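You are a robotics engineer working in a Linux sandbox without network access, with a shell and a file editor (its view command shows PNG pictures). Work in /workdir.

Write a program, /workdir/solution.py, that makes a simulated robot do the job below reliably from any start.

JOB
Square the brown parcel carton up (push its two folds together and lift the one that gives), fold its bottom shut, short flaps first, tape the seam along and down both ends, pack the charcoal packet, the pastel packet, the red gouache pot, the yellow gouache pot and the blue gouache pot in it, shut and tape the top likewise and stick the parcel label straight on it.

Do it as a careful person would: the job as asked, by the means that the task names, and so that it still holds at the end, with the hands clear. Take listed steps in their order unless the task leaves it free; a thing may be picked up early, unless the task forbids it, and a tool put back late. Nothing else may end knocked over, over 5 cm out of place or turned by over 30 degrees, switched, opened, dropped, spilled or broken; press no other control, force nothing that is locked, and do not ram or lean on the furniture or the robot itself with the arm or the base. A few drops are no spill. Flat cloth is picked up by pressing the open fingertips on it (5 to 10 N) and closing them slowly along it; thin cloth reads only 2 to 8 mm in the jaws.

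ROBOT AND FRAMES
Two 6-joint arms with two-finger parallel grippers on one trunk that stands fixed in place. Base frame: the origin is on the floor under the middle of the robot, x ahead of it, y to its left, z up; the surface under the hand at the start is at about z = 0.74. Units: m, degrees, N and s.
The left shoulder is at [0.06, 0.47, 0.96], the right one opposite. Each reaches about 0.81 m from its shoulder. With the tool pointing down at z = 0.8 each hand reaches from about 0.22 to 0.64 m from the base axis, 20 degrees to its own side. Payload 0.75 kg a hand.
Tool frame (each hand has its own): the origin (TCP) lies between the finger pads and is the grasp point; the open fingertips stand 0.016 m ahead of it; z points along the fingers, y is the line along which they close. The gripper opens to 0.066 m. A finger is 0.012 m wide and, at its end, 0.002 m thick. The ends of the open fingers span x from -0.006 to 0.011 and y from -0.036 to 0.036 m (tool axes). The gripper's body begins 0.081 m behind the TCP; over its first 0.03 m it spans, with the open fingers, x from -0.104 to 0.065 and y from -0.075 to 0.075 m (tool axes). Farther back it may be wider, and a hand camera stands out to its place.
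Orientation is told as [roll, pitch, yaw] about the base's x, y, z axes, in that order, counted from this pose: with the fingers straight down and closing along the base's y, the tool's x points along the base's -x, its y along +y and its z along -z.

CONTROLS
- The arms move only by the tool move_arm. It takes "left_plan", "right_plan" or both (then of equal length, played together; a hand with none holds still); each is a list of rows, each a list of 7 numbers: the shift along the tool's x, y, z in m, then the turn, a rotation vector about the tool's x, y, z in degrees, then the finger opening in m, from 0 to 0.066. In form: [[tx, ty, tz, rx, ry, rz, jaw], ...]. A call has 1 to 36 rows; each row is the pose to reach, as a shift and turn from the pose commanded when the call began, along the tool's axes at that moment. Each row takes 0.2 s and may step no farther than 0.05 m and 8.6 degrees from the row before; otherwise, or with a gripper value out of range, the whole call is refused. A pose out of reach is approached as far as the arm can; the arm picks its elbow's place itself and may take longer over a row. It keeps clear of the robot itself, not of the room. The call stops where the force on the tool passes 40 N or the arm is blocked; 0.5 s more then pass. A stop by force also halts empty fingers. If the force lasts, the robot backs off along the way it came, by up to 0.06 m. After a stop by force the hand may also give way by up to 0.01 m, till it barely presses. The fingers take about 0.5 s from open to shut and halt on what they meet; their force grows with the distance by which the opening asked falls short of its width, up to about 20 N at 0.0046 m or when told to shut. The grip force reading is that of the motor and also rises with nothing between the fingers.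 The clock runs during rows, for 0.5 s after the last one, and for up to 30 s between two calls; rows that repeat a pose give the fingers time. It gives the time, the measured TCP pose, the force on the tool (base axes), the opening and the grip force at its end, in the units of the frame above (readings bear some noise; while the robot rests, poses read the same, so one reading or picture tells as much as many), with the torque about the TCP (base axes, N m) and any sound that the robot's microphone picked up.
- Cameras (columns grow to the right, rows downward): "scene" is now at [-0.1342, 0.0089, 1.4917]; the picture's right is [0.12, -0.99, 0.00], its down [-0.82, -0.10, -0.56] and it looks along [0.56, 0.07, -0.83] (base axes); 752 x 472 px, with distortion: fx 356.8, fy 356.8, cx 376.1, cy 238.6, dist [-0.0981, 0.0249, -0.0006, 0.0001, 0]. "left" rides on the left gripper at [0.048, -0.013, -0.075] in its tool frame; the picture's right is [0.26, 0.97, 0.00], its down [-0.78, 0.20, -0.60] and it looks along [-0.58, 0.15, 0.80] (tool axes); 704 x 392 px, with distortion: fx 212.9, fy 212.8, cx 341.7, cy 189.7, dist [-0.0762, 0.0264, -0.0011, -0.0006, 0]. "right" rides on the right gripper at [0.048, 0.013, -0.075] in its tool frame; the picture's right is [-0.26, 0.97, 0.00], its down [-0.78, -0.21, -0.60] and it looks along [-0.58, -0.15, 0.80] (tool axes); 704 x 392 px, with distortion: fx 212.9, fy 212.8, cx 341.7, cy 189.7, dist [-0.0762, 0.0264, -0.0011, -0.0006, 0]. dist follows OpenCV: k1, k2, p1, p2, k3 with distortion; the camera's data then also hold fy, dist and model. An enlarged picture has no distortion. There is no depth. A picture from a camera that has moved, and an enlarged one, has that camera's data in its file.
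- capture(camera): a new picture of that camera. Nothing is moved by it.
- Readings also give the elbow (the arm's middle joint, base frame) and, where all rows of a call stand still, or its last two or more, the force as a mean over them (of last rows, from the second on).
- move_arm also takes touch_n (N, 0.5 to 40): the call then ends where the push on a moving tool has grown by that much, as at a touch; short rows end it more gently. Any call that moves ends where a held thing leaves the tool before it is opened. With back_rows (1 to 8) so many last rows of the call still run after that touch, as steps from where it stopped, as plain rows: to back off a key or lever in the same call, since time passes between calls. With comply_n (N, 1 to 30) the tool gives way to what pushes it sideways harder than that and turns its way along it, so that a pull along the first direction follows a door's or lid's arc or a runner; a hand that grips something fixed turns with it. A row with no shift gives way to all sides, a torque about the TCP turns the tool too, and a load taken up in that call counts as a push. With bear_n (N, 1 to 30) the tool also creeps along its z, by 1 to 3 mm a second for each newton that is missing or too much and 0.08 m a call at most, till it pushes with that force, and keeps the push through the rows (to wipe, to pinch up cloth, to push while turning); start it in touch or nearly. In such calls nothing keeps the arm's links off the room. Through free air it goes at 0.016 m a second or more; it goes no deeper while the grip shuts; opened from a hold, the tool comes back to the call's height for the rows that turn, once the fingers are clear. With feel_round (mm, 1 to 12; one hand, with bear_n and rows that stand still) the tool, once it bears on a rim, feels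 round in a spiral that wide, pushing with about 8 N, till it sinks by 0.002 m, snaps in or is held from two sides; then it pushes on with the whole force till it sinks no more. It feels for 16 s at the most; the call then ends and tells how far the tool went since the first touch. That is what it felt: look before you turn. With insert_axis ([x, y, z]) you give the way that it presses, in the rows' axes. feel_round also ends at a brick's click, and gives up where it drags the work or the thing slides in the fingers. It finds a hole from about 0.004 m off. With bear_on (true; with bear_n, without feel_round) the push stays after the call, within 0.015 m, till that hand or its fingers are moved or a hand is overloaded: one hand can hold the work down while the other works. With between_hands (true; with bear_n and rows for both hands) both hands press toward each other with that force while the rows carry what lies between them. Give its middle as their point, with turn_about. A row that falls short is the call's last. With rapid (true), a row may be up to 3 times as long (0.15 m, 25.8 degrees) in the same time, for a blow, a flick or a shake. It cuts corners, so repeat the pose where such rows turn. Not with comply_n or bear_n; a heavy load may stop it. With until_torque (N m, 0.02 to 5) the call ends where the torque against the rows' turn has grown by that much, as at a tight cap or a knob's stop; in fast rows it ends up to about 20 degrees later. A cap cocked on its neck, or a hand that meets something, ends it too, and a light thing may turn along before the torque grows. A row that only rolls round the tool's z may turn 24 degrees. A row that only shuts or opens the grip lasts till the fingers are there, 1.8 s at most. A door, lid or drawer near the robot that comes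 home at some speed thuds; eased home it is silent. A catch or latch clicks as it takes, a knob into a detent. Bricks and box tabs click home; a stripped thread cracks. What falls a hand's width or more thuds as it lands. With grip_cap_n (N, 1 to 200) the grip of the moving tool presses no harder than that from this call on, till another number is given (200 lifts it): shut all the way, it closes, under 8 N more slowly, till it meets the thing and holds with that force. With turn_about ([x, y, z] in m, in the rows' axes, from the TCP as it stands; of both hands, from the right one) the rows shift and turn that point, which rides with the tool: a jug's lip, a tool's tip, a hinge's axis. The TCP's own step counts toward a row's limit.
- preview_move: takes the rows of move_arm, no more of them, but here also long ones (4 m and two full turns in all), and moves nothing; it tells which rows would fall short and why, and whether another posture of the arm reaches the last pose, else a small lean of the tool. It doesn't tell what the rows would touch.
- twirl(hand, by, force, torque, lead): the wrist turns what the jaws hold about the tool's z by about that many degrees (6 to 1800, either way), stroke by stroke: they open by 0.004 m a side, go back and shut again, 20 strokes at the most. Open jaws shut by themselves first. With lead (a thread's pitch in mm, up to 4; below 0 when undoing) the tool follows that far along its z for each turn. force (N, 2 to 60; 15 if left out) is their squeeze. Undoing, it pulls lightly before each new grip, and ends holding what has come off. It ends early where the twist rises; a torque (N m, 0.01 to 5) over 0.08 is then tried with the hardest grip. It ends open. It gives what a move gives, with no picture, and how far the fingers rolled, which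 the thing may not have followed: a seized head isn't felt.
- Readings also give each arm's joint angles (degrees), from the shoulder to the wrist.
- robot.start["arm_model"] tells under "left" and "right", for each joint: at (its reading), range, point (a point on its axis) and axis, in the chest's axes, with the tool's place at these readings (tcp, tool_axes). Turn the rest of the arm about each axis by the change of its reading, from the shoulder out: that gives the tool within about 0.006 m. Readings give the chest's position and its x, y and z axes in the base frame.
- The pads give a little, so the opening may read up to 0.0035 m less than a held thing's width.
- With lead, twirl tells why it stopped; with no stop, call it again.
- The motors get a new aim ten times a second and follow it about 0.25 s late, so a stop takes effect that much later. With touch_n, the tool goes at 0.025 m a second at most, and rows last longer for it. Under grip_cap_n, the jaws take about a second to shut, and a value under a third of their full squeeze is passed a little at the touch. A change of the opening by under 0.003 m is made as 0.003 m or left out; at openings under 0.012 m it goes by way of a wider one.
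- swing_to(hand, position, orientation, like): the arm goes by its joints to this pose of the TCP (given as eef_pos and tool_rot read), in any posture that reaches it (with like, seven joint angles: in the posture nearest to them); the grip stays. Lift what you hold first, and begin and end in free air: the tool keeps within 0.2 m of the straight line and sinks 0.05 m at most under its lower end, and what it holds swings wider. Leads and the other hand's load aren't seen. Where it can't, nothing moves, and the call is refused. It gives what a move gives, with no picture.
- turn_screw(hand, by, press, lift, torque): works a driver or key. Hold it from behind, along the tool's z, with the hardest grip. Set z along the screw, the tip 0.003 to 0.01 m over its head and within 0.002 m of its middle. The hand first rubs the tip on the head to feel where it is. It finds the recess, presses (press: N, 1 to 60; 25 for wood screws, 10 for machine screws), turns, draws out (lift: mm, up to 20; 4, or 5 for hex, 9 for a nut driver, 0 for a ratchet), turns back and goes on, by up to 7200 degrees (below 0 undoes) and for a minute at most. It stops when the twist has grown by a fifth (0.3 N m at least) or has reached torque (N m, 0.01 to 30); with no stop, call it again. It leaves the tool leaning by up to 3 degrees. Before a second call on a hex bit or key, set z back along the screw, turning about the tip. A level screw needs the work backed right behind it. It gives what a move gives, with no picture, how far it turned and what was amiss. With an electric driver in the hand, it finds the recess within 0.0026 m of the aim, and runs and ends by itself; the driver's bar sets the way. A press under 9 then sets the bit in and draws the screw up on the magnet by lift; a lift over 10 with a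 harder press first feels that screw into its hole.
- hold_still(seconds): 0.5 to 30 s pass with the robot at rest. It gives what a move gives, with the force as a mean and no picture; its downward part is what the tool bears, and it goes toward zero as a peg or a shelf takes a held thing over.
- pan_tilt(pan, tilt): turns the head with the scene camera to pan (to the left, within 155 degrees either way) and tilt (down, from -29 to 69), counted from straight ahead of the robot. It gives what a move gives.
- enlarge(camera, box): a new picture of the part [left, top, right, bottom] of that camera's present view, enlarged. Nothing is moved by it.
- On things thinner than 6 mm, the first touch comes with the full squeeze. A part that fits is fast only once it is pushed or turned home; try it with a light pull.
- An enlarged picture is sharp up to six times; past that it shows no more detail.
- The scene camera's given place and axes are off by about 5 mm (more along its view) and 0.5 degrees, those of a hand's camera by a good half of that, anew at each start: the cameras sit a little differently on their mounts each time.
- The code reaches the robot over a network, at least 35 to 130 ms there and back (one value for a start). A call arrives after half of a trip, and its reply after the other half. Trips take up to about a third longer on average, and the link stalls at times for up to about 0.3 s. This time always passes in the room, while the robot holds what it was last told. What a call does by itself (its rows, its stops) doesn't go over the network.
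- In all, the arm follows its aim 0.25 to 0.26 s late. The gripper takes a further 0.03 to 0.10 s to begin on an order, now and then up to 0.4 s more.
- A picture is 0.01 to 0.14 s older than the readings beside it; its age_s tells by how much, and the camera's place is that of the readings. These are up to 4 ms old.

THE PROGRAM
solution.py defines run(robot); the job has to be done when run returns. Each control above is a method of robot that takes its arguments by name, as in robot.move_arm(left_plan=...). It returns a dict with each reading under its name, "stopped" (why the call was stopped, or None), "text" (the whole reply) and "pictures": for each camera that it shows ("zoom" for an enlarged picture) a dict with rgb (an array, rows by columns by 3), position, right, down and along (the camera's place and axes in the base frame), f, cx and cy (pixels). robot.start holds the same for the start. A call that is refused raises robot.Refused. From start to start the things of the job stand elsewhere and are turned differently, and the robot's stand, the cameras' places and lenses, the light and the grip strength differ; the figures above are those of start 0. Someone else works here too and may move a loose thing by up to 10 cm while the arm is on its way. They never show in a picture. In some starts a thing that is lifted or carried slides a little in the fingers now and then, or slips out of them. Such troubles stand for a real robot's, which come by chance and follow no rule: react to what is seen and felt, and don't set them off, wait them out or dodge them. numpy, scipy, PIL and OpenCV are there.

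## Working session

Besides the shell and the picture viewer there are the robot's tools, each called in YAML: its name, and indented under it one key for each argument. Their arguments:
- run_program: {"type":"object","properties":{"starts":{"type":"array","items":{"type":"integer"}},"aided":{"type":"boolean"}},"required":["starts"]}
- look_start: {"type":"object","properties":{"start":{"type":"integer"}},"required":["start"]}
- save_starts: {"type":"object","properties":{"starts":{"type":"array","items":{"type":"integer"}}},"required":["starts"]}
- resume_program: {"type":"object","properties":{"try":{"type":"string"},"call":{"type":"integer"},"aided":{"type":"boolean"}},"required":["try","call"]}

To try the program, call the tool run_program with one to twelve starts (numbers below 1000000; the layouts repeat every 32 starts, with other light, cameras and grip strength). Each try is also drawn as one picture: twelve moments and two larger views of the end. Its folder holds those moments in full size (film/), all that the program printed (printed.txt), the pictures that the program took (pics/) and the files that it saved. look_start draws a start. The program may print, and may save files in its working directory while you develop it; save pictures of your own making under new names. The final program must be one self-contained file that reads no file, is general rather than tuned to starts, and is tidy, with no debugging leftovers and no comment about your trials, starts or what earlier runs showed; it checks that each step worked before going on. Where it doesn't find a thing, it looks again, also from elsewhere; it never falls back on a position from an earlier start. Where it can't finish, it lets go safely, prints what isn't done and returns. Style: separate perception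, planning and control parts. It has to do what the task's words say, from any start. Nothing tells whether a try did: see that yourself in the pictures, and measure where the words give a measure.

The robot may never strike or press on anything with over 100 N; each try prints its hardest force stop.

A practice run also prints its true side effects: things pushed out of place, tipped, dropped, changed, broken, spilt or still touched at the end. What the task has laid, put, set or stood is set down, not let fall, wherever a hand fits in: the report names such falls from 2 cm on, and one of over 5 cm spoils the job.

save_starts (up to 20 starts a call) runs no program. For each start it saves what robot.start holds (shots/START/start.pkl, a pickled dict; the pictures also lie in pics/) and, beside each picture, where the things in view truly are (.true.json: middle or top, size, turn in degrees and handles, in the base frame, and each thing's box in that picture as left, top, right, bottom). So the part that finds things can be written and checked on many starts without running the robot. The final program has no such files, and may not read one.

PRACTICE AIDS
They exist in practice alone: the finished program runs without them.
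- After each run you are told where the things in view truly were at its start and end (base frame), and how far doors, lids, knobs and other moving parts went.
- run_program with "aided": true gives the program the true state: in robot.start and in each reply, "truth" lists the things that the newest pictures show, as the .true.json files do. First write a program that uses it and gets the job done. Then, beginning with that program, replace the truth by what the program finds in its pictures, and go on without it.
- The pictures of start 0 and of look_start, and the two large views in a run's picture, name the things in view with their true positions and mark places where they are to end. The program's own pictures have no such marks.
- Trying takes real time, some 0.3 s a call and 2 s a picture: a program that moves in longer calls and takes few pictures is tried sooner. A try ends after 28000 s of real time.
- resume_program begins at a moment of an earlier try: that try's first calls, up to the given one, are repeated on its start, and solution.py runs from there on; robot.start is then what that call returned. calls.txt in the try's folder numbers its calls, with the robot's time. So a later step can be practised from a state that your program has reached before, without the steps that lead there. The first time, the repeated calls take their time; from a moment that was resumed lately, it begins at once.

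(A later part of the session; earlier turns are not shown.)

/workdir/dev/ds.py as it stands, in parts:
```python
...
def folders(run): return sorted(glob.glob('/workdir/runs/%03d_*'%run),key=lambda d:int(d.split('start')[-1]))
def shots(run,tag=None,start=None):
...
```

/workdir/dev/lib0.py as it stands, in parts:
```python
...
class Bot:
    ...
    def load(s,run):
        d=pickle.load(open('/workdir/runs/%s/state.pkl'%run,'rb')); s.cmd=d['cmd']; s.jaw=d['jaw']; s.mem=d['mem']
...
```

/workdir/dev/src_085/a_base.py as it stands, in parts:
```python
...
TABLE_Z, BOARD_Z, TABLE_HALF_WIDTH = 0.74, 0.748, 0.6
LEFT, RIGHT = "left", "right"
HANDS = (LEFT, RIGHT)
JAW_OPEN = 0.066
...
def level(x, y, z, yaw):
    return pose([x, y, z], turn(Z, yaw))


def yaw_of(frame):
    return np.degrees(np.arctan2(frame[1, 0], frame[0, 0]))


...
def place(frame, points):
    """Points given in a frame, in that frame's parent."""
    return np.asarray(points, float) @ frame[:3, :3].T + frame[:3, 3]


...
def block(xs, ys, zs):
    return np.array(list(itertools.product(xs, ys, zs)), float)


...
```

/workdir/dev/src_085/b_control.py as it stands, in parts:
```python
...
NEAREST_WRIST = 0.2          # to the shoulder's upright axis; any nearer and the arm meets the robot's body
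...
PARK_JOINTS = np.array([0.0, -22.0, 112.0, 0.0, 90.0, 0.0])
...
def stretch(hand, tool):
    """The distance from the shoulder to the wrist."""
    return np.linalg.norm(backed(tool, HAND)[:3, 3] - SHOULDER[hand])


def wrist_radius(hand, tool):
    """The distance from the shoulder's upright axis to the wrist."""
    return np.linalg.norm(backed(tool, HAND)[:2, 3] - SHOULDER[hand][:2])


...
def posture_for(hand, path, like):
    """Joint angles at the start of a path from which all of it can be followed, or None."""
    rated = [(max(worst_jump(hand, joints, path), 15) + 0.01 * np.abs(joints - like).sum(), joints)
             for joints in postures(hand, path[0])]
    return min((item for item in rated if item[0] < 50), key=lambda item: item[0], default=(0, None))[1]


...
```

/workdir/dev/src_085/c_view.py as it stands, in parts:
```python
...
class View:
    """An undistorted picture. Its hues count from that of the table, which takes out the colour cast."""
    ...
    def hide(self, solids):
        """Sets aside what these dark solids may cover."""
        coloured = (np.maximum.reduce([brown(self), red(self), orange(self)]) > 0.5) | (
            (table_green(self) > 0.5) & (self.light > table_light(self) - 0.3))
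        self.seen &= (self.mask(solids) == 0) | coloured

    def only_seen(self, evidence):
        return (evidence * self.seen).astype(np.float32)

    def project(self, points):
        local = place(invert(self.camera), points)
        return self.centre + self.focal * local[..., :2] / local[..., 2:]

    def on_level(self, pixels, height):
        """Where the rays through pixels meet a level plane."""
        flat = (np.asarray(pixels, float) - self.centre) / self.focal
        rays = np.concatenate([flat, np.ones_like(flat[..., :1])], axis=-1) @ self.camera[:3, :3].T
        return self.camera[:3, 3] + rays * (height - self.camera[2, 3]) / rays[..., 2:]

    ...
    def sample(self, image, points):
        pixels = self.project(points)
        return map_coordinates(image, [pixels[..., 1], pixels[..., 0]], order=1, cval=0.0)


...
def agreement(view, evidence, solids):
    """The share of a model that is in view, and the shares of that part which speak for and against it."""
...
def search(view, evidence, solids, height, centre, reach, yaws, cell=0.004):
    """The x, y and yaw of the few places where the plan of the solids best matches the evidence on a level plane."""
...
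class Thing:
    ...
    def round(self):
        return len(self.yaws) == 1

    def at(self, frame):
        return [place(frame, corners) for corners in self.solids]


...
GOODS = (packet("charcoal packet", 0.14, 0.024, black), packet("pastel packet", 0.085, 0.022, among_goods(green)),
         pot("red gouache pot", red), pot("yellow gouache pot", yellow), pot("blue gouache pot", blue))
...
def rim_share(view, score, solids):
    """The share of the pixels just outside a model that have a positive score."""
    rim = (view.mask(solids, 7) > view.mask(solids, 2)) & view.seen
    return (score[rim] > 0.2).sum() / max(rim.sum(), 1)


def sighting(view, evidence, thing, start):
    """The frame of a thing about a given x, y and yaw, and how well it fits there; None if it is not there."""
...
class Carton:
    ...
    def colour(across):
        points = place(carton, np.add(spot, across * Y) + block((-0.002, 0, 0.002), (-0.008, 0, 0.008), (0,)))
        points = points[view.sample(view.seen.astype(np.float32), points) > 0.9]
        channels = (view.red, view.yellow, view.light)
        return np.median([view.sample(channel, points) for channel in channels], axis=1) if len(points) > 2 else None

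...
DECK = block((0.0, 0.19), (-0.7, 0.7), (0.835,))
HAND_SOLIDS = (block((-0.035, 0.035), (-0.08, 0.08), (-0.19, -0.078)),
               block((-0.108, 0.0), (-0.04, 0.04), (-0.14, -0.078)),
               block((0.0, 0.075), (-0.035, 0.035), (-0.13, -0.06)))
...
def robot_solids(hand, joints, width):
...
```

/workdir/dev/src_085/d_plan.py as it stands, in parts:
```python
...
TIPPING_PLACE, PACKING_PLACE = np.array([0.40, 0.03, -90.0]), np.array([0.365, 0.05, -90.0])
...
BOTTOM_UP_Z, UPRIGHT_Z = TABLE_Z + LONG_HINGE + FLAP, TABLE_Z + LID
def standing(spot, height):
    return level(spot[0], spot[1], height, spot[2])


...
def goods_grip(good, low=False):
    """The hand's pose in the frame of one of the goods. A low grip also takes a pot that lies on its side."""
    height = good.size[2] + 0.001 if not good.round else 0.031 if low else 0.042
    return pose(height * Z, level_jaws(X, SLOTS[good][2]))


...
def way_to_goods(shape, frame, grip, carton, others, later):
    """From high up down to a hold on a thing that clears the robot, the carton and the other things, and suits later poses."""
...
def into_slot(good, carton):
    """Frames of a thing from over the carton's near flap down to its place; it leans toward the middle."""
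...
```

View /workdir/dev/a.png

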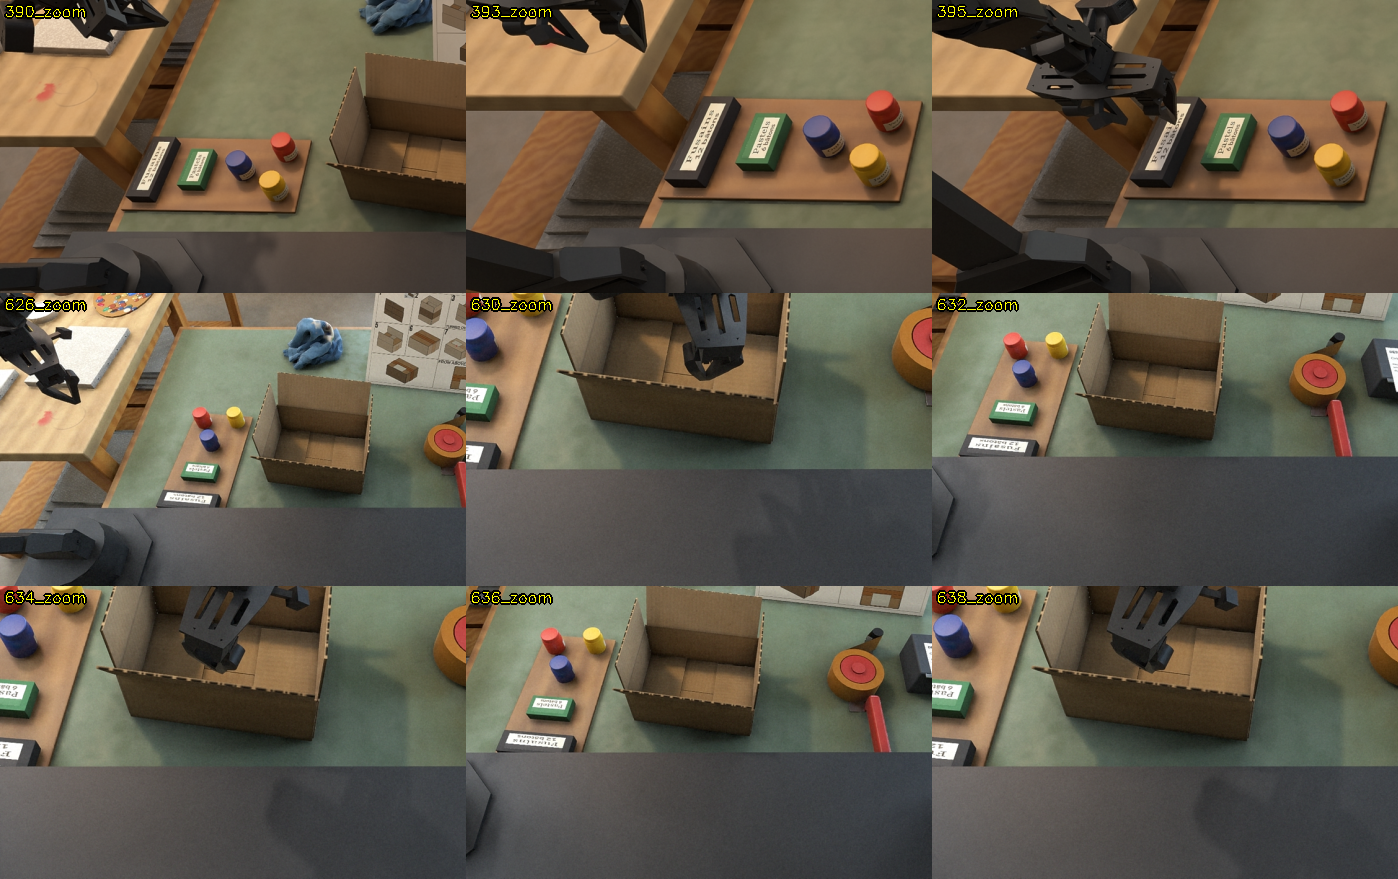

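```bash
cd /workdir/dev; cat ds.py; cat > pv.py <<'EOF'
"""views from the pics/ folder of any run"""
from ds import *
import json
def picture(run,start,n):
    f='/workdir/runs/%03d_start%d/pics/%03d_zoom'%(run,start,n); j=json.load(open(f+'.json')); j['rgb']=cv2.imread(f+'.png')[...,::-1].copy(); return j
def tablehue(run,start):
    n=min(int(f[-12:-9]) for f in glob.glob('/workdir/runs/%03d_start%d/pics/???_zoom.png'%(run,start)))
    v=View(picture(run,start,n)); spots=block(np.linspace(0.55, 0.85, 30), np.linspace(-0.05, 0.4, 30), (TABLE_Z,))
    return tuple(np.median(v.sample(h,spots)) for h in (v.red,v.yellow))
def pview(run,start,n,mount=np.eye(4)):
    v=View(picture(run,start,n),mount,tablehue(run,start)); v.hide([DECK]+[c for h in HANDS for c in robot_solids(h,PARK_JOINTS,JAW_OPEN)]); return v
def draw(v,ev,frames,thing):
    im=v.rgb[...,::-1].astype(np.uint8).copy(); e=cv2.cvtColor((127+127*ev).astype(np.uint8),cv2.COLOR_GRAY2BGR)
    for F,col in zip(frames,((0,255,0),(0,0,255),(255,0,255),(0,255,255),(255,255,0))):
        for c in thing.at(F):
            for i in (im,e): cv2.polylines(i,[cv2.convexHull(v.project(c).astype(np.int32))],True,col,1)
    return np.hstack([im,e])
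if __name__=='__main__':
    ims=[]; t=GOODS[0]
    for run,s,n,tr,near,reach in ((85,27,626,(.225,.354,85),(.41,.41),.3),(85,27,623,(.225,.354,85),(.41,.41),.2),(85,28,390,(.348,.574,-1),(.41,.41),.2),(85,28,393,(.348,.574,-1),(.348,.574),.11)):
        v=pview(run,s,n); ev=v.only_seen(t.colour(v)); Fs=[level(*tr[:2],BOARD_Z,tr[2])]
        for st in search(v,ev,t.solids,t.foot+.017,near,reach,t.yaws):
            r=sighting(v,ev,t,st); print(s,n,np.round(st,3),None if r is None else (r[0][:3,3].round(3),round(yaw_of(r[0])),round(r[1],2)))
            if r: Fs.append(r[0]); print('      ',np.round(agreement(v,ev,t.at(r[0])),2))
        print('  true',np.round(agreement(v,ev,t.at(Fs[0])),2),rim_share(v,ev,t.at(Fs[0])))
        ims.append(cv2.resize(draw(v,ev,Fs,t),(1300,408)))
    cv2.imwrite('a.png',np.vstack(ims[1:]))
EOF
python3 pv.py
```

```text
import sys,glob,pickle,cv2,numpy as np,os
sys.dont_write_bytecode=True
for f in sorted(glob.glob('/workdir/dev/src/*.py')): exec(compile(open(f).read(),f,'exec'))
np.set_printoptions(precision=3,suppress=True,linewidth=200)
mm=lambda v:np.round(np.asarray(v)*1e3).astype(int)
def folders(run): return sorted(glob.glob('/workdir/runs/%03d_*'%run),key=lambda d:int(d.split('start')[-1]))
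def shots(run,tag=None,start=None):
    out=[]
    for d in folders(run):
        st=int(d.split('start')[-1])
        if start is not None and st not in np.atleast_1d(start) or not os.path.exists(d+'/shots.pkl'): continue
        for s in pickle.load(open(d+'/shots.pkl','rb')):
            if tag is None or s['tag'].startswith(tag):
                s['pic']['rgb']=cv2.imdecode(s['pic']['rgb'],1); s['start']=st; s['run']=run; out.append(s)
    return out
def tile(ims,cols,scale=1,labels=None,out='/workdir/dev/a.png'):
    h,w=ims[0].shape[:2]; w,h=int(w*scale),int(h*scale); I=[]
    for i,im in enumerate(ims):
        im=cv2.resize(np.ascontiguousarray(im[:,:,::-1] if im.ndim==3 else np.dstack([im]*3)),(w,h),interpolation=cv2.INTER_AREA)
        if labels: cv2.putText(im,str(labels[i]),(3,14),0,.5,(0,0,0),3); cv2.putText(im,str(labels[i]),(3,14),0,.5,(0,255,255),1)
        I.append(im)
    I+=[np.zeros_like(I[0])]*(-len(I)%cols); cv2.imwrite(out,np.vstack([np.hstack(I[i:i+cols]) for i in range(0,len(I),cols)]))
def sheet(S,cols,scale): tile([s['pic']['rgb'] for s in S],cols,scale,['%d %s %d'%(s['start'],s['tag'],s['n']) for s in S])
def proj(c,P):
    P=np.atleast_2d(P)-c['position']; z=P@c['along']; x=P@c['right']/z; y=P@c['down']/z
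    k1,k2,p1,p2,k3=c.get('dist',[0]*5); r=x*x+y*y; g=1+k1*r+k2*r*r
    return np.column_stack([c['f']*(x*g+2*p1*x*y+p2*(r+2*x*x))+c['cx'],c.get('fy',c['f'])*(y*g+p1*(r+2*y*y)+2*p2*x*y)+c['cy']])
def onz(c,uv,z):
    uv=np.atleast_2d(np.asarray(uv,float)); K=np.array([[c['f'],0,c['cx']],[0,c.get('fy',c['f']),c['cy']],[0,0,1]])
    n=cv2.undistortPointsIter(uv.reshape(-1,1,2),K,np.asarray(c.get('dist',np.zeros(5)),float),None,None,(3,40,1e-8)).reshape(-1,2)
    d=n[:,:1]*c['right']+n[:,1:]*c['down']+c['along']; return c['position']+d*((z-c['position'][2])/d[:,2:])
def cuboid(t):
    s=np.array(t['size'])/2; return place(level(*t['centre'],t['yaw']),np.array(list(itertools.product(*[(-x,x) for x in s]))))
def nudged(c,v):
    R=Rotation.from_rotvec(v[3:]).as_matrix(); return {**c,'position':c['position']+v[:3],**{k:R@c[k] for k in('right','down','along')}}
def truecam(S):
    """camera correction from truth boxes"""
    obs=[]
    for s in S:
        H,W=s['pic']['rgb'].shape[:2]
        for n,t in s['now'].items():
            if 'box' in t and n in('charcoal packet','pastel packet','parcel label','parcel goods board','label feeder') and min(t['box'][:2])>2 and t['box'][2]<W-3 and t['box'][3]<H-3: obs.append((s['pic'],cuboid(t),np.array(t['box']),n))
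    def res(v):
        o=[]
        for c,P,b,n in obs: p=proj(nudged(c,v),P); o.append(np.r_[p.min(0),p.max(0)]-b)
        return np.r_[np.ravel(o),v[:3]/.01,v[3:]/.02]
    r=least_squares(res,np.zeros(6),loss='cauchy',x_scale=.005); return r.x,r.fun[:-6].reshape(-1,4),[o[3] for o in obs]
def hue(st,run):
    v=View(shots(run,'flat',st)[0]['pic']); P=np.array([[x,y,.74] for x in np.arange(.55,.66,.02) for y in np.arange(-.05,.25,.02)])
    return np.median(v.sample(v.red,P)),np.median(v.sample(v.yellow,P))
g8=lambda e:np.clip(128+127*e,0,255).astype(np.uint8)
def draw(im,v,solids,c=(0,255,255)):
    for s in solids: cv2.polylines(im,[cv2.convexHull(v.project(s).round().astype(np.int32))],True,c,1)
    return im
def vw(s):
    v=View(s['pic'],s['mount'],s['hue']); v.hide([DECK]+[c for h in HANDS for c in robot_solids(h,s['q'][h],s['width'][h])]); return v
def grey8(e): return np.clip(128+127*e,0,255).astype(np.uint8)
27 626 [ 0.69   0.586 -6.   ] None
27 626 [ 0.218  0.362 84.   ] None
27 626 [ 0.262  0.11  60.   ] (array([0.245, 0.047, 0.748]), 68, np.float64(0.47))
       [0.76 0.55 0.  ]
27 626 [0.454 0.142 6.   ] None
  true [0.46 0.5  0.48] 0.0
27 623 [ 0.218  0.362 84.   ] None
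27 623 [ 0.406  0.586 12.   ] None
27 623 [ 0.61   0.586 -6.   ] None
27 623 [ 0.422  0.358 24.   ] None
  true [0.47 0.55 0.43] 0.001948051948051948
28 390 [0.35  0.566 0.   ] (array([0.35 , 0.572, 0.748]), 0, np.float64(0.82))
       [1.   0.92 0.03]
  true [1.   0.9  0.06] 0.06909090909090909
28 393 [0.348 0.566 0.   ] (array([0.35 , 0.571, 0.748]), 0, np.float64(0.86))
       [1.   0.94 0.02]
  true [1.   0.9  0.05] 0.07946127946127945
```

View /workdir/dev/a.png

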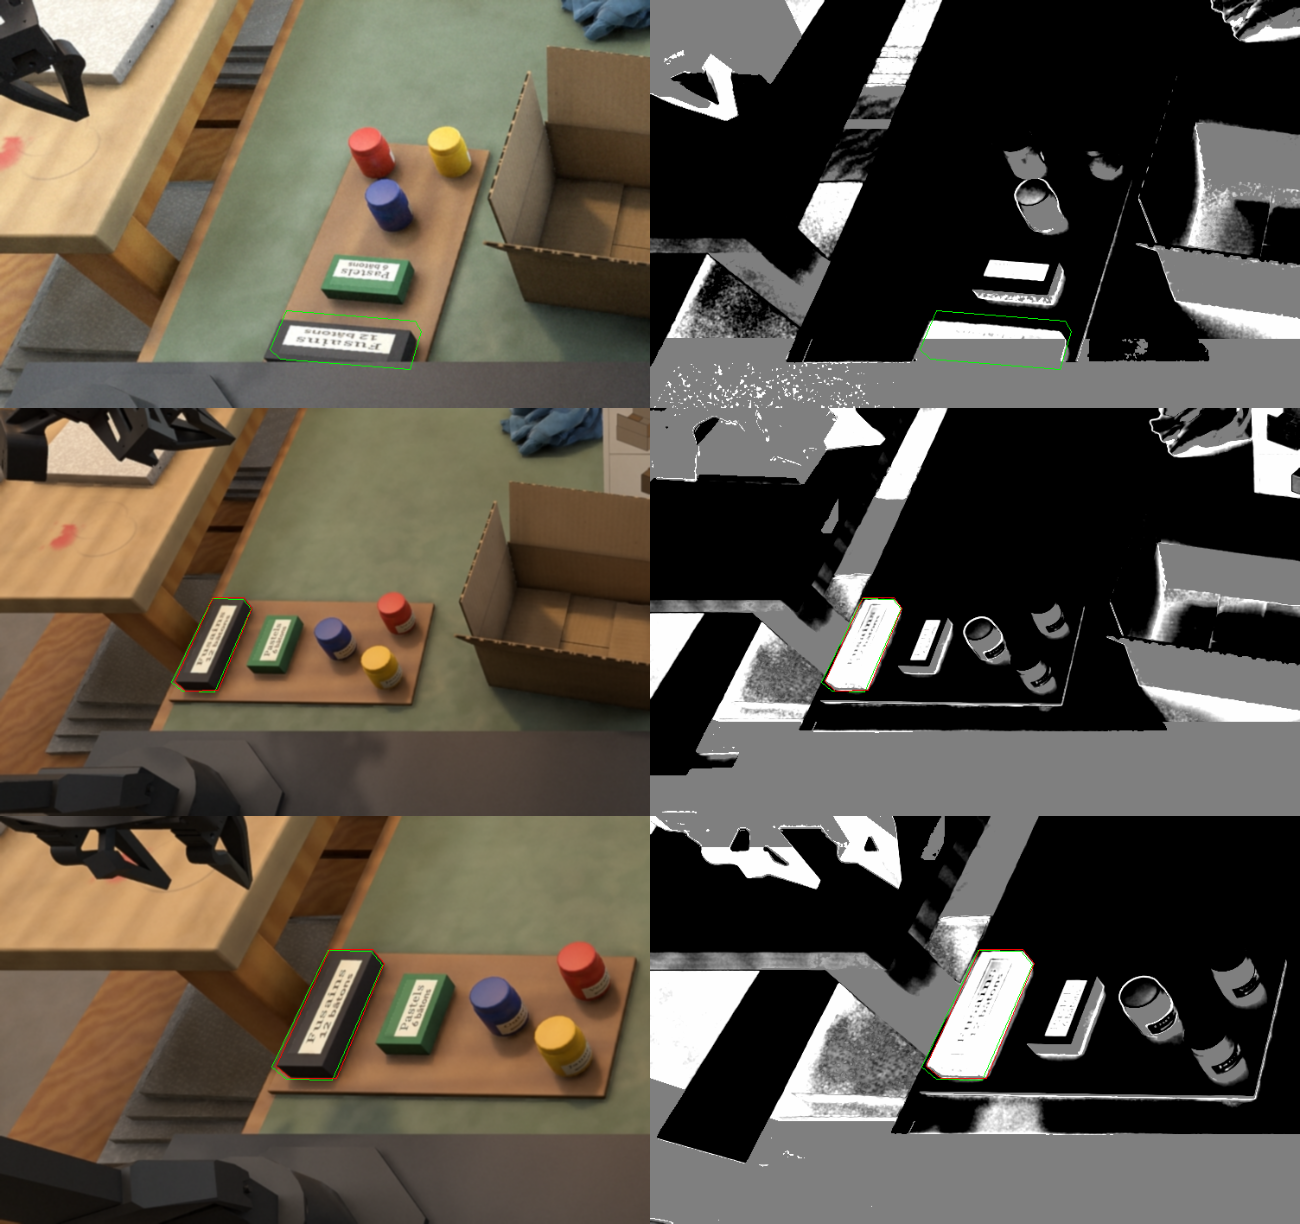

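```bash
cd /workdir/dev; python3 - <<'EOF'
from pv import *
v=pview(85,28,393)
print(v.light.shape)
s=v.light.shape[1]/650
for z in (.80,.83,.85,.86,.88): print(z,[v.on_level(np.array(p)*s,z)[:2].round(3) for p in ((232,134),(318,0),(0,134))])
t=GOODS[0]; F=level(.35,.572,BOARD_Z,0); C=standing(PACKING_PLACE,UPRIGHT_Z); g=goods_grip(t)
way=way_to_goods(t,F,g,C,[],[f@g for f in into_slot(t,C)])
for w in way: print(w[:3,3],w[:3,2],w[:3,0],wrist_radius(LEFT,w),stretch(LEFT,w))
print(posture_for(LEFT,way,PARK_JOINTS))
for h in HAND_SOLIDS: p=place(way[-1],h); print(p.min(0),p.max(0))
print(NEAREST_WRIST)
EOF
ls /workdir/shots | head -40 | tr '\n' ' '; python3 - <<'EOF'
import json,glob
names={}
for f in glob.glob('/workdir/shots/*/pics/*.true.json')+glob.glob('/workdir/shots/*/*.true.json')+glob.glob('/workdir/start0/pics/*.true.json'):
    j=json.load(open(f)); j=j if isinstance(j,list) else j.get('things',j)
    for t in j: names.setdefault(t['name'],(t.get('centre'),t.get('size'),t.get('yaw'),t.get('foot_top_z')))
for n,v in names.items():
    if 'carton' not in n: print(n,v)
EOF
```

```text
(472, 752)
0.8 [array([0.398, 0.669]), array([0.588, 0.654]), array([0.397, 0.902])]
0.83 [array([0.375, 0.64 ]), array([0.557, 0.626]), array([0.374, 0.863])]
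0.85 [array([0.359, 0.621]), array([0.536, 0.607]), array([0.359, 0.837])]
0.86 [array([0.352, 0.611]), array([0.526, 0.598]), array([0.351, 0.824])]
0.88 [array([0.336, 0.592]), array([0.505, 0.579]), array([0.336, 0.798])]
[0.35  0.572 0.968] [ 0.139  0.    -0.99 ] [-0.99   0.    -0.139] 0.2813088807163151 0.3487015602325368
[0.35  0.572 0.823] [ 0.139  0.    -0.99 ] [-0.99   0.    -0.139] 0.2813088807163151 0.28785800340027784
[0.35  0.572 0.773] [ 0.139  0.    -0.99 ] [-0.99   0.    -0.139] 0.2813088807163151 0.2815259646049773
[-21.259 -11.605 121.053   3.243  63.127 -22.538]
[0.289 0.492 0.845] [0.374 0.652 0.966]
[0.331 0.532 0.85 ] [0.446 0.612 0.927]
[0.258 0.537 0.822] [0.342 0.607 0.902]
0.2
0 1 10 11 12 13 14 15 2 3 4 5 6 7 8 9 charcoal packet ([0.249, 0.374, 0.76], [0.14, 0.045, 0.024], 102.0, [0.748, 0.772])
pastel packet ([0.332, 0.392, 0.759], [0.085, 0.045, 0.022], 102.0, [0.748, 0.77])
red gouache pot ([0.484, 0.471, 0.774], [0.042, 0.042, 0.052], 102.0, [0.748, 0.8])
yellow gouache pot ([0.503, 0.383, 0.774], [0.042, 0.042, 0.052], 102.0, [0.748, 0.8])
blue gouache pot ([0.42, 0.411, 0.774], [0.042, 0.042, 0.052], 102.0, [0.748, 0.8])
parcel label ([0.424, -0.48, 0.815], [0.076, 0.114, 0.0], -74.0, [0.814, 0.816])
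label feeder ([0.449, -0.473, 0.777], [0.12, 0.118, 0.075], -74.0, [0.74, 0.815])
red tape gun ([0.353, -0.305, 0.769], [0.307, 0.125, 0.058], 6.0, [0.74, 0.798])
parcel goods board ([0.371, 0.4, 0.744], [0.17, 0.33, 0.008], 102.0, [0.74, 0.748])
small canvas ([0.63, 0.72, 0.869], [0.24, 0.18, 0.018], -3.0, [0.86, 0.878])
```

```bash
cd /workdir; cat dev/src/b_control.py | sed -n 1,330p
```

```text
# ======================================================================================
# Control: arm model
# ======================================================================================

SHOULDER = {LEFT: np.array([0.06, 0.47, 0.96]), RIGHT: np.array([0.06, -0.47, 0.96])}
MIRROR = {LEFT: -1, RIGHT: 1}
UPPER_ARM, FOREARM, HAND = np.array([0.06, 0.0, 0.3]), 0.3, 0.2
EASY_STRETCH = 0.574
NEAREST_WRIST = 0.2          # to the shoulder's upright axis; any nearer and the arm meets the robot's body
FARTHEST_LADEN_WRIST = 0.54  # any farther and the shoulder can hardly lift the tape gun
JOINT_LOW = np.array([-174, -103, 3, -174, -104, -174])
JOINT_HIGH = np.array([174, 69, 177, 174, 125, 174])
FLANGE = np.column_stack([-Z, Y, X])
PARK_JOINTS = np.array([0.0, -22.0, 112.0, 0.0, 90.0, 0.0])


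def chain(hand, joints):
    """The tool pose, and a point on and the direction of each joint's axis."""
    side, shoulder = MIRROR[hand], SHOULDER[hand]
    waist = turn(Z, side * joints[0])
    upper = waist @ turn(Y, joints[1])
    elbow = shoulder + upper @ UPPER_ARM
    fore = upper @ turn(Y, joints[2] - 90)
    wrist = elbow + FOREARM * fore[:, 0]
    twisted = fore @ turn(X, side * joints[3])
    bent = twisted @ turn(Y, joints[4])
    flange = bent @ turn(X, side * joints[5])
    points = np.array([shoulder, shoulder, elbow, elbow, wrist, wrist])
    axes = np.array([side * Z, waist[:, 1], waist[:, 1], side * fore[:, 0], twisted[:, 1], side * bent[:, 0]])
    return pose(wrist + HAND * flange[:, 0], flange @ FLANGE), points, axes


def tool_at(hand, joints):
    return chain(hand, joints)[0]


def corrected(hand, tool, joints, offset):
    """The true pose of a tool whose joint readings are off by the given angles."""
    return tool_at(hand, joints + offset) @ invert(tool_at(hand, joints)) @ tool


def stretch(hand, tool):
    """The distance from the shoulder to the wrist."""
    return np.linalg.norm(backed(tool, HAND)[:3, 3] - SHOULDER[hand])


def wrist_radius(hand, tool):
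    """The distance from the shoulder's upright axis to the wrist."""
    return np.linalg.norm(backed(tool, HAND)[:2, 3] - SHOULDER[hand][:2])


def postures(hand, tool):
    """The elbow-up joint angles within range that reach a tool pose."""
    side = MIRROR[hand]
    wrist = tool[:3, 3] - HAND * tool[:3, 2] - SHOULDER[hand]
    out, span, upper = np.hypot(*wrist[:2]), np.linalg.norm(wrist), np.linalg.norm(UPPER_ARM)
    cosine = (upper ** 2 + span ** 2 - FOREARM ** 2) / (2 * upper * span)
    if abs(cosine) > 1:
        return []
    waist = np.degrees(np.arctan2(wrist[1], wrist[0]))
    rise = np.arctan2(wrist[2], out) + np.arccos(cosine)
    shoulder = np.degrees(np.arctan2(UPPER_ARM[2], UPPER_ARM[0]) - rise)
    droop = -np.degrees(np.arctan2(wrist[2] - upper * np.sin(rise), out - upper * np.cos(rise)))
    local = (turn(Z, waist) @ turn(Y, droop)).T @ tool[:3, :3] @ FLANGE.T
    roll = np.degrees(np.arctan2(local[1, 0], -local[2, 0]))
    bend = np.degrees(np.arccos(np.clip(local[0, 0], -1, 1)))
    rest = (turn(X, roll) @ turn(Y, bend)).T @ local
    twist = np.degrees(np.arctan2(rest[2, 1], rest[1, 1]))
    arm = [side * waist, shoulder, droop - shoulder + 90]
    found = [np.array(arm + [side * wrap(roll + flip), sign * bend, side * wrap(twist + flip)])
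             for flip, sign in ((0, 1), (180, -1))]
    return [joints for joints in found if (joints >= JOINT_LOW).all() and (joints <= JOINT_HIGH).all()]


def nearest_posture(hand, tool, like):
    return min(postures(hand, tool), key=lambda joints: np.abs(joints - like).sum(), default=None)


def subdivide(paths, step, angle):
    """Waypoint lists of equal length, cut into equally many small steps."""
    fine = {hand: [] for hand in paths}
    for index in range(1, len(next(iter(paths.values())))):
        gaps = np.array([apart(path[index - 1], path[index]) for path in paths.values()])
        count = max(1, int(np.ceil((gaps / [step, angle]).max() - 1e-6)))
        for hand, path in paths.items():
            fine[hand] += [blend(path[index - 1], path[index], (i + 1) / count) for i in range(count)]
    return fine


def worst_jump(hand, joints, path):
    """The largest joint step while following a path from a posture."""
    worst = 0.0
    for tool in subdivide({hand: [path[0]] + list(path)}, 0.02, 5)[hand]:
        following = nearest_posture(hand, tool, joints)
        if following is None:
            return np.inf
        worst, joints = max(worst, np.abs(following - joints).max()), following
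    return worst


def posture_for(hand, path, like):
    """Joint angles at the start of a path from which all of it can be followed, or None."""
    rated = [(max(worst_jump(hand, joints, path), 15) + 0.01 * np.abs(joints - like).sum(), joints)
             for joints in postures(hand, path[0])]
    return min((item for item in rated if item[0] < 50), key=lambda item: item[0], default=(0, None))[1]


def joint_steps(first, stations, angle=7):
    """Postures a few degrees apart on straight lines through the stations."""
    steps = []
    for begin, goal in zip([first] + list(stations), stations):
        count = max(1, int(np.ceil(np.abs(goal - begin).max() / angle)))
        steps += list(np.linspace(begin, goal, count + 1)[1:])
    return steps


def parked(joints):
    """The parked arm with about the same wrist angles."""
    return np.r_[PARK_JOINTS[:3], joints[3], np.copysign(np.clip(abs(joints[4]), 20, 90), joints[4]), joints[5]]


def stays_high(hand, first, second):
    """Whether the fingertips stay about as high on the way as at its lower end, or above all things."""
    tips = np.array([tool_at(hand, joints)[:3, 3] for joints in np.linspace(first, second, 13)])
    floor = np.where(np.abs(tips[:, 1]) > 0.3, 0.93, 1.05)
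    return bool((tips[:, 2] > np.minimum(floor, min(tips[0, 2], tips[-1, 2]) - 0.01)).all())


def way_between(hand, first, second):
    """Stations from one posture to another. The wrist bends through straight only in the parked arm."""
    if first[4] * second[4] > 0:
        direct = stays_high(hand, first, second) and np.abs(second - first)[3:].max() < 100
        return [second] if direct else [parked(first), parked(second), second]
    before = np.r_[PARK_JOINTS[:3], (first[3] + second[3]) / 2, np.copysign(20, first[4]), (first[5] + second[5]) / 2]
    return [parked(first), before, before * [1, 1, 1, 1, -1, 1], parked(second), second]


def sag_and_friction(hand, joints, load):
    """By how much each soft joint sinks under gravity, and trails behind when it turns."""
    tool, points, axes = chain(hand, joints)
    shoulder, elbow, wrist = points[::2]

    def lever(point):
        return -np.cross(axes, point - points)[:, 2]

    torque = (0.8 * lever((shoulder + elbow) / 2) * [1, 1, 0, 0, 0, 0]
              + 0.7 * lever((elbow + wrist) / 2) * [1, 1, 1, 0, 0, 0]
              + lever(0.55 * wrist + 0.45 * tool[:3, 3]) + load[0] * lever(place(tool, load[1])))
    sag = torque * [0, -1.56, -0.57, -4.76, -2.75, 0] + [0, -0.13, -0.15, 0, 0, 0]
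    return sag, np.abs(torque) * [0, 0.46, 0.61, 0, 0, 0] + [0.17, 0.64, 0.18, 0.17, 0.25, 0.17]


# ======================================================================================
# Control: moving the arms
# ======================================================================================

NO_LOAD = (0.0, np.zeros(3))
MAX_ROWS, ROW_STEP, ROW_ANGLE = 36, 0.048, 8.3


@dataclass
class Aim:
    """Where a hand is meant to be, and the command that brings its soft joints there."""
    wanted: np.ndarray
    joints: np.ndarray
    command: np.ndarray
    drag: np.ndarray = field(default_factory=lambda: np.zeros(6))


class Arms:
    """Moves the hands along wanted poses, making up for the joints' sag and friction."""

    def __init__(self, robot):
        self.robot = robot
        self.reading = robot.start
        self.sounds = []
        self.busy = set()
        self.adrift = set()  # hands whose commanded pose is known only roughly
        self.load = {hand: NO_LOAD for hand in HANDS}
        self.offset = {hand: np.zeros(6) for hand in HANDS}
        self.trim = {hand: np.zeros(6) for hand in HANDS}
        self.jaw = {hand: min(self.width(hand), JAW_OPEN) for hand in HANDS}
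        self.aim = {hand: self._aim_here(hand) for hand in HANDS}

    def call(self, name, **arguments):
        try:
            reply = getattr(self.robot, name)(**arguments)
        except self.robot.Refused as refusal:
            raise Trouble(f"{name} was refused: {refusal}") from refusal
        if "left_eef_pos" in reply:
            self.reading = reply
        self.sounds += [sound.strip() for sound in str(reply.get("heard") or "").split(",") if sound]
        return reply

    def told(self, hand):
        """The tool pose and the joint angles as the motors read them."""
        rotation = Rotation.from_euler("xyz", self.reading[hand + "_tool_rot"], degrees=True)
        return (pose(self.reading[hand + "_eef_pos"], rotation.as_matrix() @ DOWN),
                np.delete(self.reading[hand + "_joint angles"], 2))

    def measured(self, hand):
        return corrected(hand, *self.told(hand), self.offset[hand])

    def joints(self, hand):
        return self.told(hand)[1] + self.offset[hand]

    def width(self, hand):
        return self.reading[hand + "_grip_width"]

    def force(self, hand):
        """The force on the tool; the joints' friction shows in it too."""
        return np.array(self.reading[hand + "_wrist_force"])

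    def wanted(self, hand):
        return self.aim[hand].wanted

    def lag(self, hand):
        """How far the hand is held off its wanted place; it grows with the force of a contact."""
        return self.measured(hand)[:3, 3] - self.wanted(hand)[:3, 3]

    def set_offset(self, hand, offset):
        """Takes on new errors of the joint readings; the hand stays where it is."""
        aim = self.aim[hand]
        aim.joints = aim.joints + offset - self.offset[hand]
        aim.wanted, self.offset[hand] = tool_at(hand, aim.joints), offset

    def free_hands(self):
        """The hands that hold nothing and are up in the air."""
        return [hand for hand in HANDS if hand not in self.busy and self.wanted(hand)[2, 3] > TABLE_Z + 0.07]

    def _aim_here(self, hand):
        here = self.measured(hand)
        joints = nearest_posture(hand, here, self.joints(hand))
        return Aim(here, self.joints(hand) if joints is None else joints, self.told(hand)[0])

    def _aim_next(self, hand, last, joints, wanted):
        drag = np.clip(last.drag + (joints - last.joints) / 0.12, -1, 1)
        sag, friction = sag_and_friction(hand, joints, self.load[hand])
        command = tool_at(hand, joints - self.offset[hand] + sag + friction * drag + self.trim[hand])
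        return Aim(wanted, joints, command, drag)

    def _aims_along(self, hand, path):
        aims = [self.aim[hand]]
        for wanted in path:
            joints = nearest_posture(hand, wanted, aims[-1].joints)
            if joints is None or np.abs(joints - aims[-1].joints).max() > 100:
                raise Trouble(f"the {hand} hand cannot reach {wanted[:3, 3].round(2)}")
            aims.append(self._aim_next(hand, aims[-1], joints, wanted))
        return aims

    def _send(self, aims, options):
        """Plays lists of aims, the first of each being the present one. False after a stop."""
        commands = subdivide({hand: [aim.command for aim in aims[hand]] for hand in aims}, ROW_STEP, ROW_ANGLE)
        origins = {hand: aims[hand][0].command for hand in aims}
        count = len(next(iter(commands.values())))
        for part in np.array_split(np.arange(count), -(-count // MAX_ROWS)):
            plans = {}
            for hand in aims:
                plans[hand + "_plan"] = self._rows(hand, [invert(origins[hand]) @ commands[hand][index] for index in part])
                origins[hand] = commands[hand][part[-1]]
            idle = {hand: self.told(hand)[0] for hand in HANDS if hand not in aims}
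            reply = self.call("move_arm", **plans, **options)
            if reply["stopped"] or any("out of reach" in key for key in reply):
                self.adrift.update(aims)
                self.aim.update({hand: self._aim_here(hand) for hand in aims})
                if reply["stopped"]:
                    self._restore(idle)
                if "left the tool" in (reply["stopped"] or ""):
                    raise Slipped("something has slipped out of the jaws")
                return False
        self.aim.update({hand: aims[hand][-1] for hand in aims})
        return True

    def _restore(self, idle):
        """A stop also turns the command of a resting hand into its measured pose; this gives the old one again."""
        for hand, tool in idle.items():
            self.adrift.add(hand)
            steps = subdivide({hand: [np.eye(4), invert(tool) @ self.aim[hand].command]}, ROW_STEP, ROW_ANGLE)[hand]
            self.call("move_arm", **{hand + "_plan": self._rows(hand, steps)})

    def _rows(self, hand, changes):
        return [[*change[:3, 3].tolist(), *turn_vector(change[:3, :3]).tolist(), float(self.jaw[hand])]
                for change in changes]

    def move(self, paths, step=0.025, angle=5.5, jaws=None, hold=0, **options):
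        """Moves hands together through their waypoints. False if a force stopped them."""
        paths = {hand: [path] if isinstance(path, np.ndarray) else list(path) for hand, path in paths.items()}
        count = max(map(len, paths.values()), default=1)
        for hand, opening in (jaws or {}).items():
            self.jaw[hand] = opening
            paths.setdefault(hand, [self.wanted(hand)] * count)
        fine = subdivide({hand: [self.wanted(hand)] + path for hand, path in paths.items()}, step, angle)
        return self._send({hand: self._aims_along(hand, path + path[-1:] * hold) for hand, path in fine.items()},
                          options)

    def follow(self, paths, tries=3, despite_slip=False, **options):
        """As move, but after a stop it goes on from the nearest part of the paths."""
        paths = {hand: [path] if isinstance(path, np.ndarray) else list(path) for hand, path in paths.items()}
        paths = subdivide({hand: [self.wanted(hand)] + path for hand, path in paths.items()},
                          options.get("step", 0.025), options.get("angle", 5.5))
        for _ in range(tries):
            try:
                if self.move(paths, **options):
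                    return
            except Slipped:
                if not despite_slip:
                    raise
            gaps = sum(np.array([apart(self.measured(hand), tool) for tool in path]) @ [1, 0.003]
                       for hand, path in paths.items())
            paths = {hand: path[int(np.argmin(gaps)):] for hand, path in paths.items()}
        raise Trouble("something is in the way of the hands")

    def grip(self, jaws, force=None):
        options = {} if force is None else {"grip_cap_n": force}
        self.move({}, jaws=jaws, hold=3 if force is None else 7, **options)

    def wait(self, seconds):
        self.call("hold_still", seconds=seconds)

    def synchronise(self, hand):
        """Gives an absolute command near where the hand is, for the relative moves to count from."""
        joints = self.aim[hand].joints
        aim = self._aim_next(hand, self.aim[hand], joints, tool_at(hand, joints))
        angles = Rotation.from_matrix(aim.command[:3, :3] @ DOWN).as_euler("xyz", degrees=True)
        self.call("swing_to", hand=hand, position=aim.command[:3, 3].tolist(), orientation=angles.tolist(),
                  like=np.insert(joints, 2, 0).tolist())
        self.aim[hand] = aim
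        self.adrift.discard(hand)

    def anchor(self, hand):
```

save_starts:
  starts: [16,17,18,19,20,21,22,23,24,25,26,27,28,29,30,31]

```text
shots/16: start.pkl, pics/000_scene.true.json, pics/000_right.true.json, pics/000_left.true.json
shots/17: start.pkl, pics/000_scene.true.json, pics/000_right.true.json, pics/000_left.true.json
shots/18: start.pkl, pics/000_scene.true.json, pics/000_right.true.json, pics/000_left.true.json
shots/19: start.pkl, pics/000_scene.true.json, pics/000_right.true.json, pics/000_left.true.json
shots/20: start.pkl, pics/000_scene.true.json, pics/000_right.true.json, pics/000_left.true.json
shots/21: start.pkl, pics/000_scene.true.json, pics/000_right.true.json, pics/000_left.true.json
shots/22: start.pkl, pics/000_scene.true.json, pics/000_right.true.json, pics/000_left.true.json
shots/23: start.pkl, pics/000_scene.true.json, pics/000_right.true.json, pics/000_left.true.json
shots/24: start.pkl, pics/000_scene.true.json, pics/000_right.true.json, pics/000_left.true.json
shots/25: start.pkl, pics/000_scene.true.json, pics/000_right.true.json, pics/000_left.true.json
shots/26: start.pkl, pics/000_scene.true.json, pics/000_right.true.json, pics/000_left.true.json
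shots/27: start.pkl, pics/000_scene.true.json, pics/000_right.true.json, pics/000_left.true.json
shots/28: start.pkl, pics/000_scene.true.json, pics/000_right.true.json, pics/000_left.true.json
shots/29: start.pkl, pics/000_scene.true.json, pics/000_right.true.json, pics/000_left.true.json
shots/30: start.pkl, pics/000_scene.true.json, pics/000_right.true.json, pics/000_left.true.json
shots/31: start.pkl, pics/000_scene.true.json, pics/000_right.true.json, pics/000_left.true.json
```

```bash
cd /workdir; cd dev; cat > layouts.py <<'EOF'
import json,glob,numpy as np
def layout(s):
    T={}
    for f in glob.glob('/workdir/shots/%d/**/*.true.json'%s,recursive=True):
        j=json.load(open(f)); j=j if isinstance(j,list) else j.get('things',j)
        for t in j: T[t['name']]=t
    return T
if __name__=='__main__':
  for s in range(32):
    T=layout(s); g=lambda n:'%3d %3d'%tuple(np.array(T[n]['centre'][:2])*1e3) if n in T else '  ?   ?'
    print('%2d'%s,'yaw %4d'%T.get('parcel goods board',{'yaw':999})['yaw'],' | '.join(g(n) for n in ('charcoal packet','pastel packet','red gouache pot','yellow gouache pot','blue gouache pot','small canvas')))
EOF
python3 layouts.py
```

```text
 0 yaw  999 259 335 | 333 378 | 453 499 | 498 422 | 410 423 |   ?   ?
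 1 yaw  999 321 366 | 404 384 | 556 462 | 575 374 | 492 403 |   ?   ?
 2 yaw  999 564 374 | 479 370 | 317 316 | 312 406 | 389 365 |   ?   ?
 3 yaw  102 249 374 | 332 392 | 484 471 | 503 383 | 420 411 | 630 720
 4 yaw -101 512 368 | 428 385 | 258 372 | 275 461 | 340 402 |   ?   ?
 5 yaw  -59 528 525 | 456 481 | 338 357 | 291 434 | 379 434 |   ?   ?
 6 yaw  999 494 353 | 409 348 | 246 295 | 242 385 | 319 344 |   ?   ?
 7 yaw  999 310 381 | 392 401 | 542 484 | 563 397 | 480 423 |   ?   ?
 8 yaw  999 545 393 | 460 384 | 301 322 | 292 412 | 371 375 |   ?   ?
 9 yaw  999 316 402 | 398 380 | 569 380 | 545 293 | 485 356 |   ?   ?
10 yaw  -87 544 383 | 459 379 | 297 325 | 292 415 | 369 374 |   ?   ?
11 yaw  999 507 371 | 422 373 | 256 331 | 258 421 | 332 375 |   ?   ?
12 yaw   62 323 472 | 398 432 | 565 394 | 522 314 | 477 389 |   ?   ?
13 yaw  -47 529 479 | 467 421 | 377 276 | 316 341 | 401 360 |   ?   ?
14 yaw  999 270 429 | 354 420 | 523 449 | 514 359 | 444 411 |   ?   ?
15 yaw  999 558 364 | 477 391 | 307 401 | 336 486 | 392 420 |   ?   ?
16 yaw  999 536 395 | 451 393 | 287 342 | 284 432 | 361 390 |   ?   ?
17 yaw  999 534 363 | 456 398 | 288 424 | 325 506 | 374 435 |   ?   ?
18 yaw  999 241 369 | 325 356 | 495 375 | 481 286 | 414 342 |   ?   ?
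19 yaw  999 319 443 | 392 400 | 557 355 | 512 278 | 470 355 |   ?   ?
20 yaw  999 542 382 | 458 372 | 299 309 | 289 398 | 369 362 |   ?   ?
21 yaw  -86 553 415 | 468 409 | 306 354 | 301 444 | 378 404 |   ?   ?
22 yaw   77 300 418 | 383 398 | 554 404 | 533 317 | 471 378 |   ?   ?
23 yaw  -92 545 395 | 460 398 | 294 359 | 297 449 | 370 401 |   ?   ?
24 yaw  -77 528 380 | 445 361 | 294 280 | 274 367 | 357 341 |   ?   ?
25 yaw  -90 502 420 | 417 420 | 251 375 | 252 465 | 327 420 |   ?   ?
26 yaw  -94 539 373 | 454 379 | 286 346 | 293 436 | 364 385 |   ?   ?
27 yaw  999 225 354 | 310 346 | 479 375 | 470 285 | 400 337 |   ?   ?
28 yaw   -1 348 574 | 347 489 | 389 323 | 299 324 | 345 399 |   ?   ?
29 yaw  -90 483 368 | 398 368 | 233 323 | 233 413 | 308 368 |   ?   ?
30 yaw  107 289 341 | 370 365 | 516 455 | 541 369 | 456 391 |   ?   ?
31 yaw  -94 515 329 | 431 335 | 263 301 | 269 391 | 341 341 |   ?   ?
```

```bash
cd /workdir/dev; cat > aims.py <<'EOF'
"""aims.py run start [from to]: where each zoom picture of a run was aimed (on the level of the goods)"""
from pv import *
run,s=map(int,sys.argv[1:3]); a,b=map(int,sys.argv[3:5]) if len(sys.argv)>3 else (0,9999); out=[]
for f in sorted(glob.glob('/workdir/runs/%03d_start%d/pics/*_zoom.json'%(run,s)),key=lambda f:int(f.split('/')[-1].split('_')[0])):
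    n=int(f.split('/')[-1].split('_')[0]); j=json.load(open(f))
    if not a<=n<=b: continue
    if j['position'][2]<1.3: out.append('%d:hand'%n); continue
    d=np.array(j['along'])+np.array(j['right'])*(376-j['cx'])/j['f']+np.array(j['down'])*(236-j['cy'])/j['f']; p=np.array(j['position'])+d*(.75-j['position'][2])/d[2]
    t='%d,%d'%(p[0]*100,p[1]*100)
    if out and out[-1].split(':')[1].rstrip('+')==t: out[-1]+='+'
    else: out.append('%d:%s'%(n,t))
print(' '.join(out))
EOF
python3 aims.py 85 29 100; echo; python3 aims.py 85 50 330 760
```

```text
331:52,4 332:57,3++ 349:39,6+++ 361:41,43++++ 369:23,38+ 384:39,6 385:41,43+++ 392:32,36+ 406:39,6 407:41,43++ 413:50,38+ 426:39,6 427:41,43+ 431:48,29+ 446:39,6 447:41,43 450:41,35+ 466:39,6+ 481:33,-31 482:39,6+ 497:40,-7 502:41,-7+ 512:34,-31 519:76,-39 520:42,-8 522:76,-25 546:86,-20 563:77,-14 576:38,10 596:47,-8 597:79,-38 598:43,-7 602:37,11 624:47,-8 625:79,-40 626:42,-8 629:38,12 650:47,-8 651:82,-41 653:78,-40 665:42,-8 666:46,-7 670:hand 673:42,-7 674:33,-31 678:36,-31 685:33,-31 686:42,-7+ 699:40,-7 702:41,-8 706:33,-31 713:75,-39 714:41,-8 717:34,8 737:46,-8 738:74,-38 739:41,-8 742:35,9Traceback (most recent call last):
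  File "/workdir/dev/aims.py", line 3, in <module>
    run,s=map(int,sys.argv[1:3]); a,b=map(int,sys.argv[3:5]) if len(sys.argv)>3 else (0,9999); out=[]
                                  ^^^
ValueError: not enough values to unpack (expected 2, got 1)
```

```bash
cd /workdir/dev; python3 - <<'EOF'
from ds import *
for run in (81,70,67):
  for d in folders(run):
    st=int(d.split('start')[-1]); S=[s for s in shots(run,None,st) if 'q' in s and s['pic']['position'][2]>1.3]
    out=[]
    for s in S[15:]:
        v=View(s['pic'],s['mount'],s['hue'])
        for y in (.25,.35,.45):
            xs=np.arange(.165,.205,.0005); P=np.column_stack([xs,0*xs+y,0*xs+.835]); px=v.project(P)
            if (px<3).any() or (px[:,0]>748).any() or (px[:,1]>468).any(): continue
            g=v.sample(v.yellow,P); k=np.argmax(np.diff(np.convolve(g,np.ones(3),'same'))[2:-2])+2
            out.append(xs[k])
    if out: print(run,st,len(out),np.percentile(out,[25,50,75]).round(4),end=' | ')
EOF
```

```text
81 17 190 [0.171 0.172 0.194] | 81 18 174 [0.174 0.175 0.175] | 81 21 329 [0.174 0.174 0.175] | 70 39 187 [0.172 0.172 0.172] | 70 40 190 [0.174 0.176 0.203] | 70 46 164 [0.175 0.183 0.183] | 70 47 199 [0.175 0.176 0.176] | 70 64 189 [0.174 0.182 0.195] | 70 67 196 [0.172 0.174 0.179] | 70 70 197 [0.167 0.17  0.182] | 70 73 181 [0.175 0.176 0.176] | 70 74 195 [0.174 0.176 0.203] | 70 76 188 [0.172 0.172 0.173] | 67 0 205 [0.173 0.191 0.195] | 67 1 190 [0.173 0.173 0.173] | 67 2 177 [0.174 0.175 0.175] | 67 4 218 [0.167 0.169 0.169] | 67 5 209 [0.181 0.181 0.182] | 67 6 203 [0.167 0.169 0.181] | 67 7 188 [0.171 0.171 0.172] | 67 10 216 [0.175 0.176 0.203] | 67 13 202 [0.17  0.171 0.172] | 67 14 223 [0.174 0.181 0.182] | 
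```

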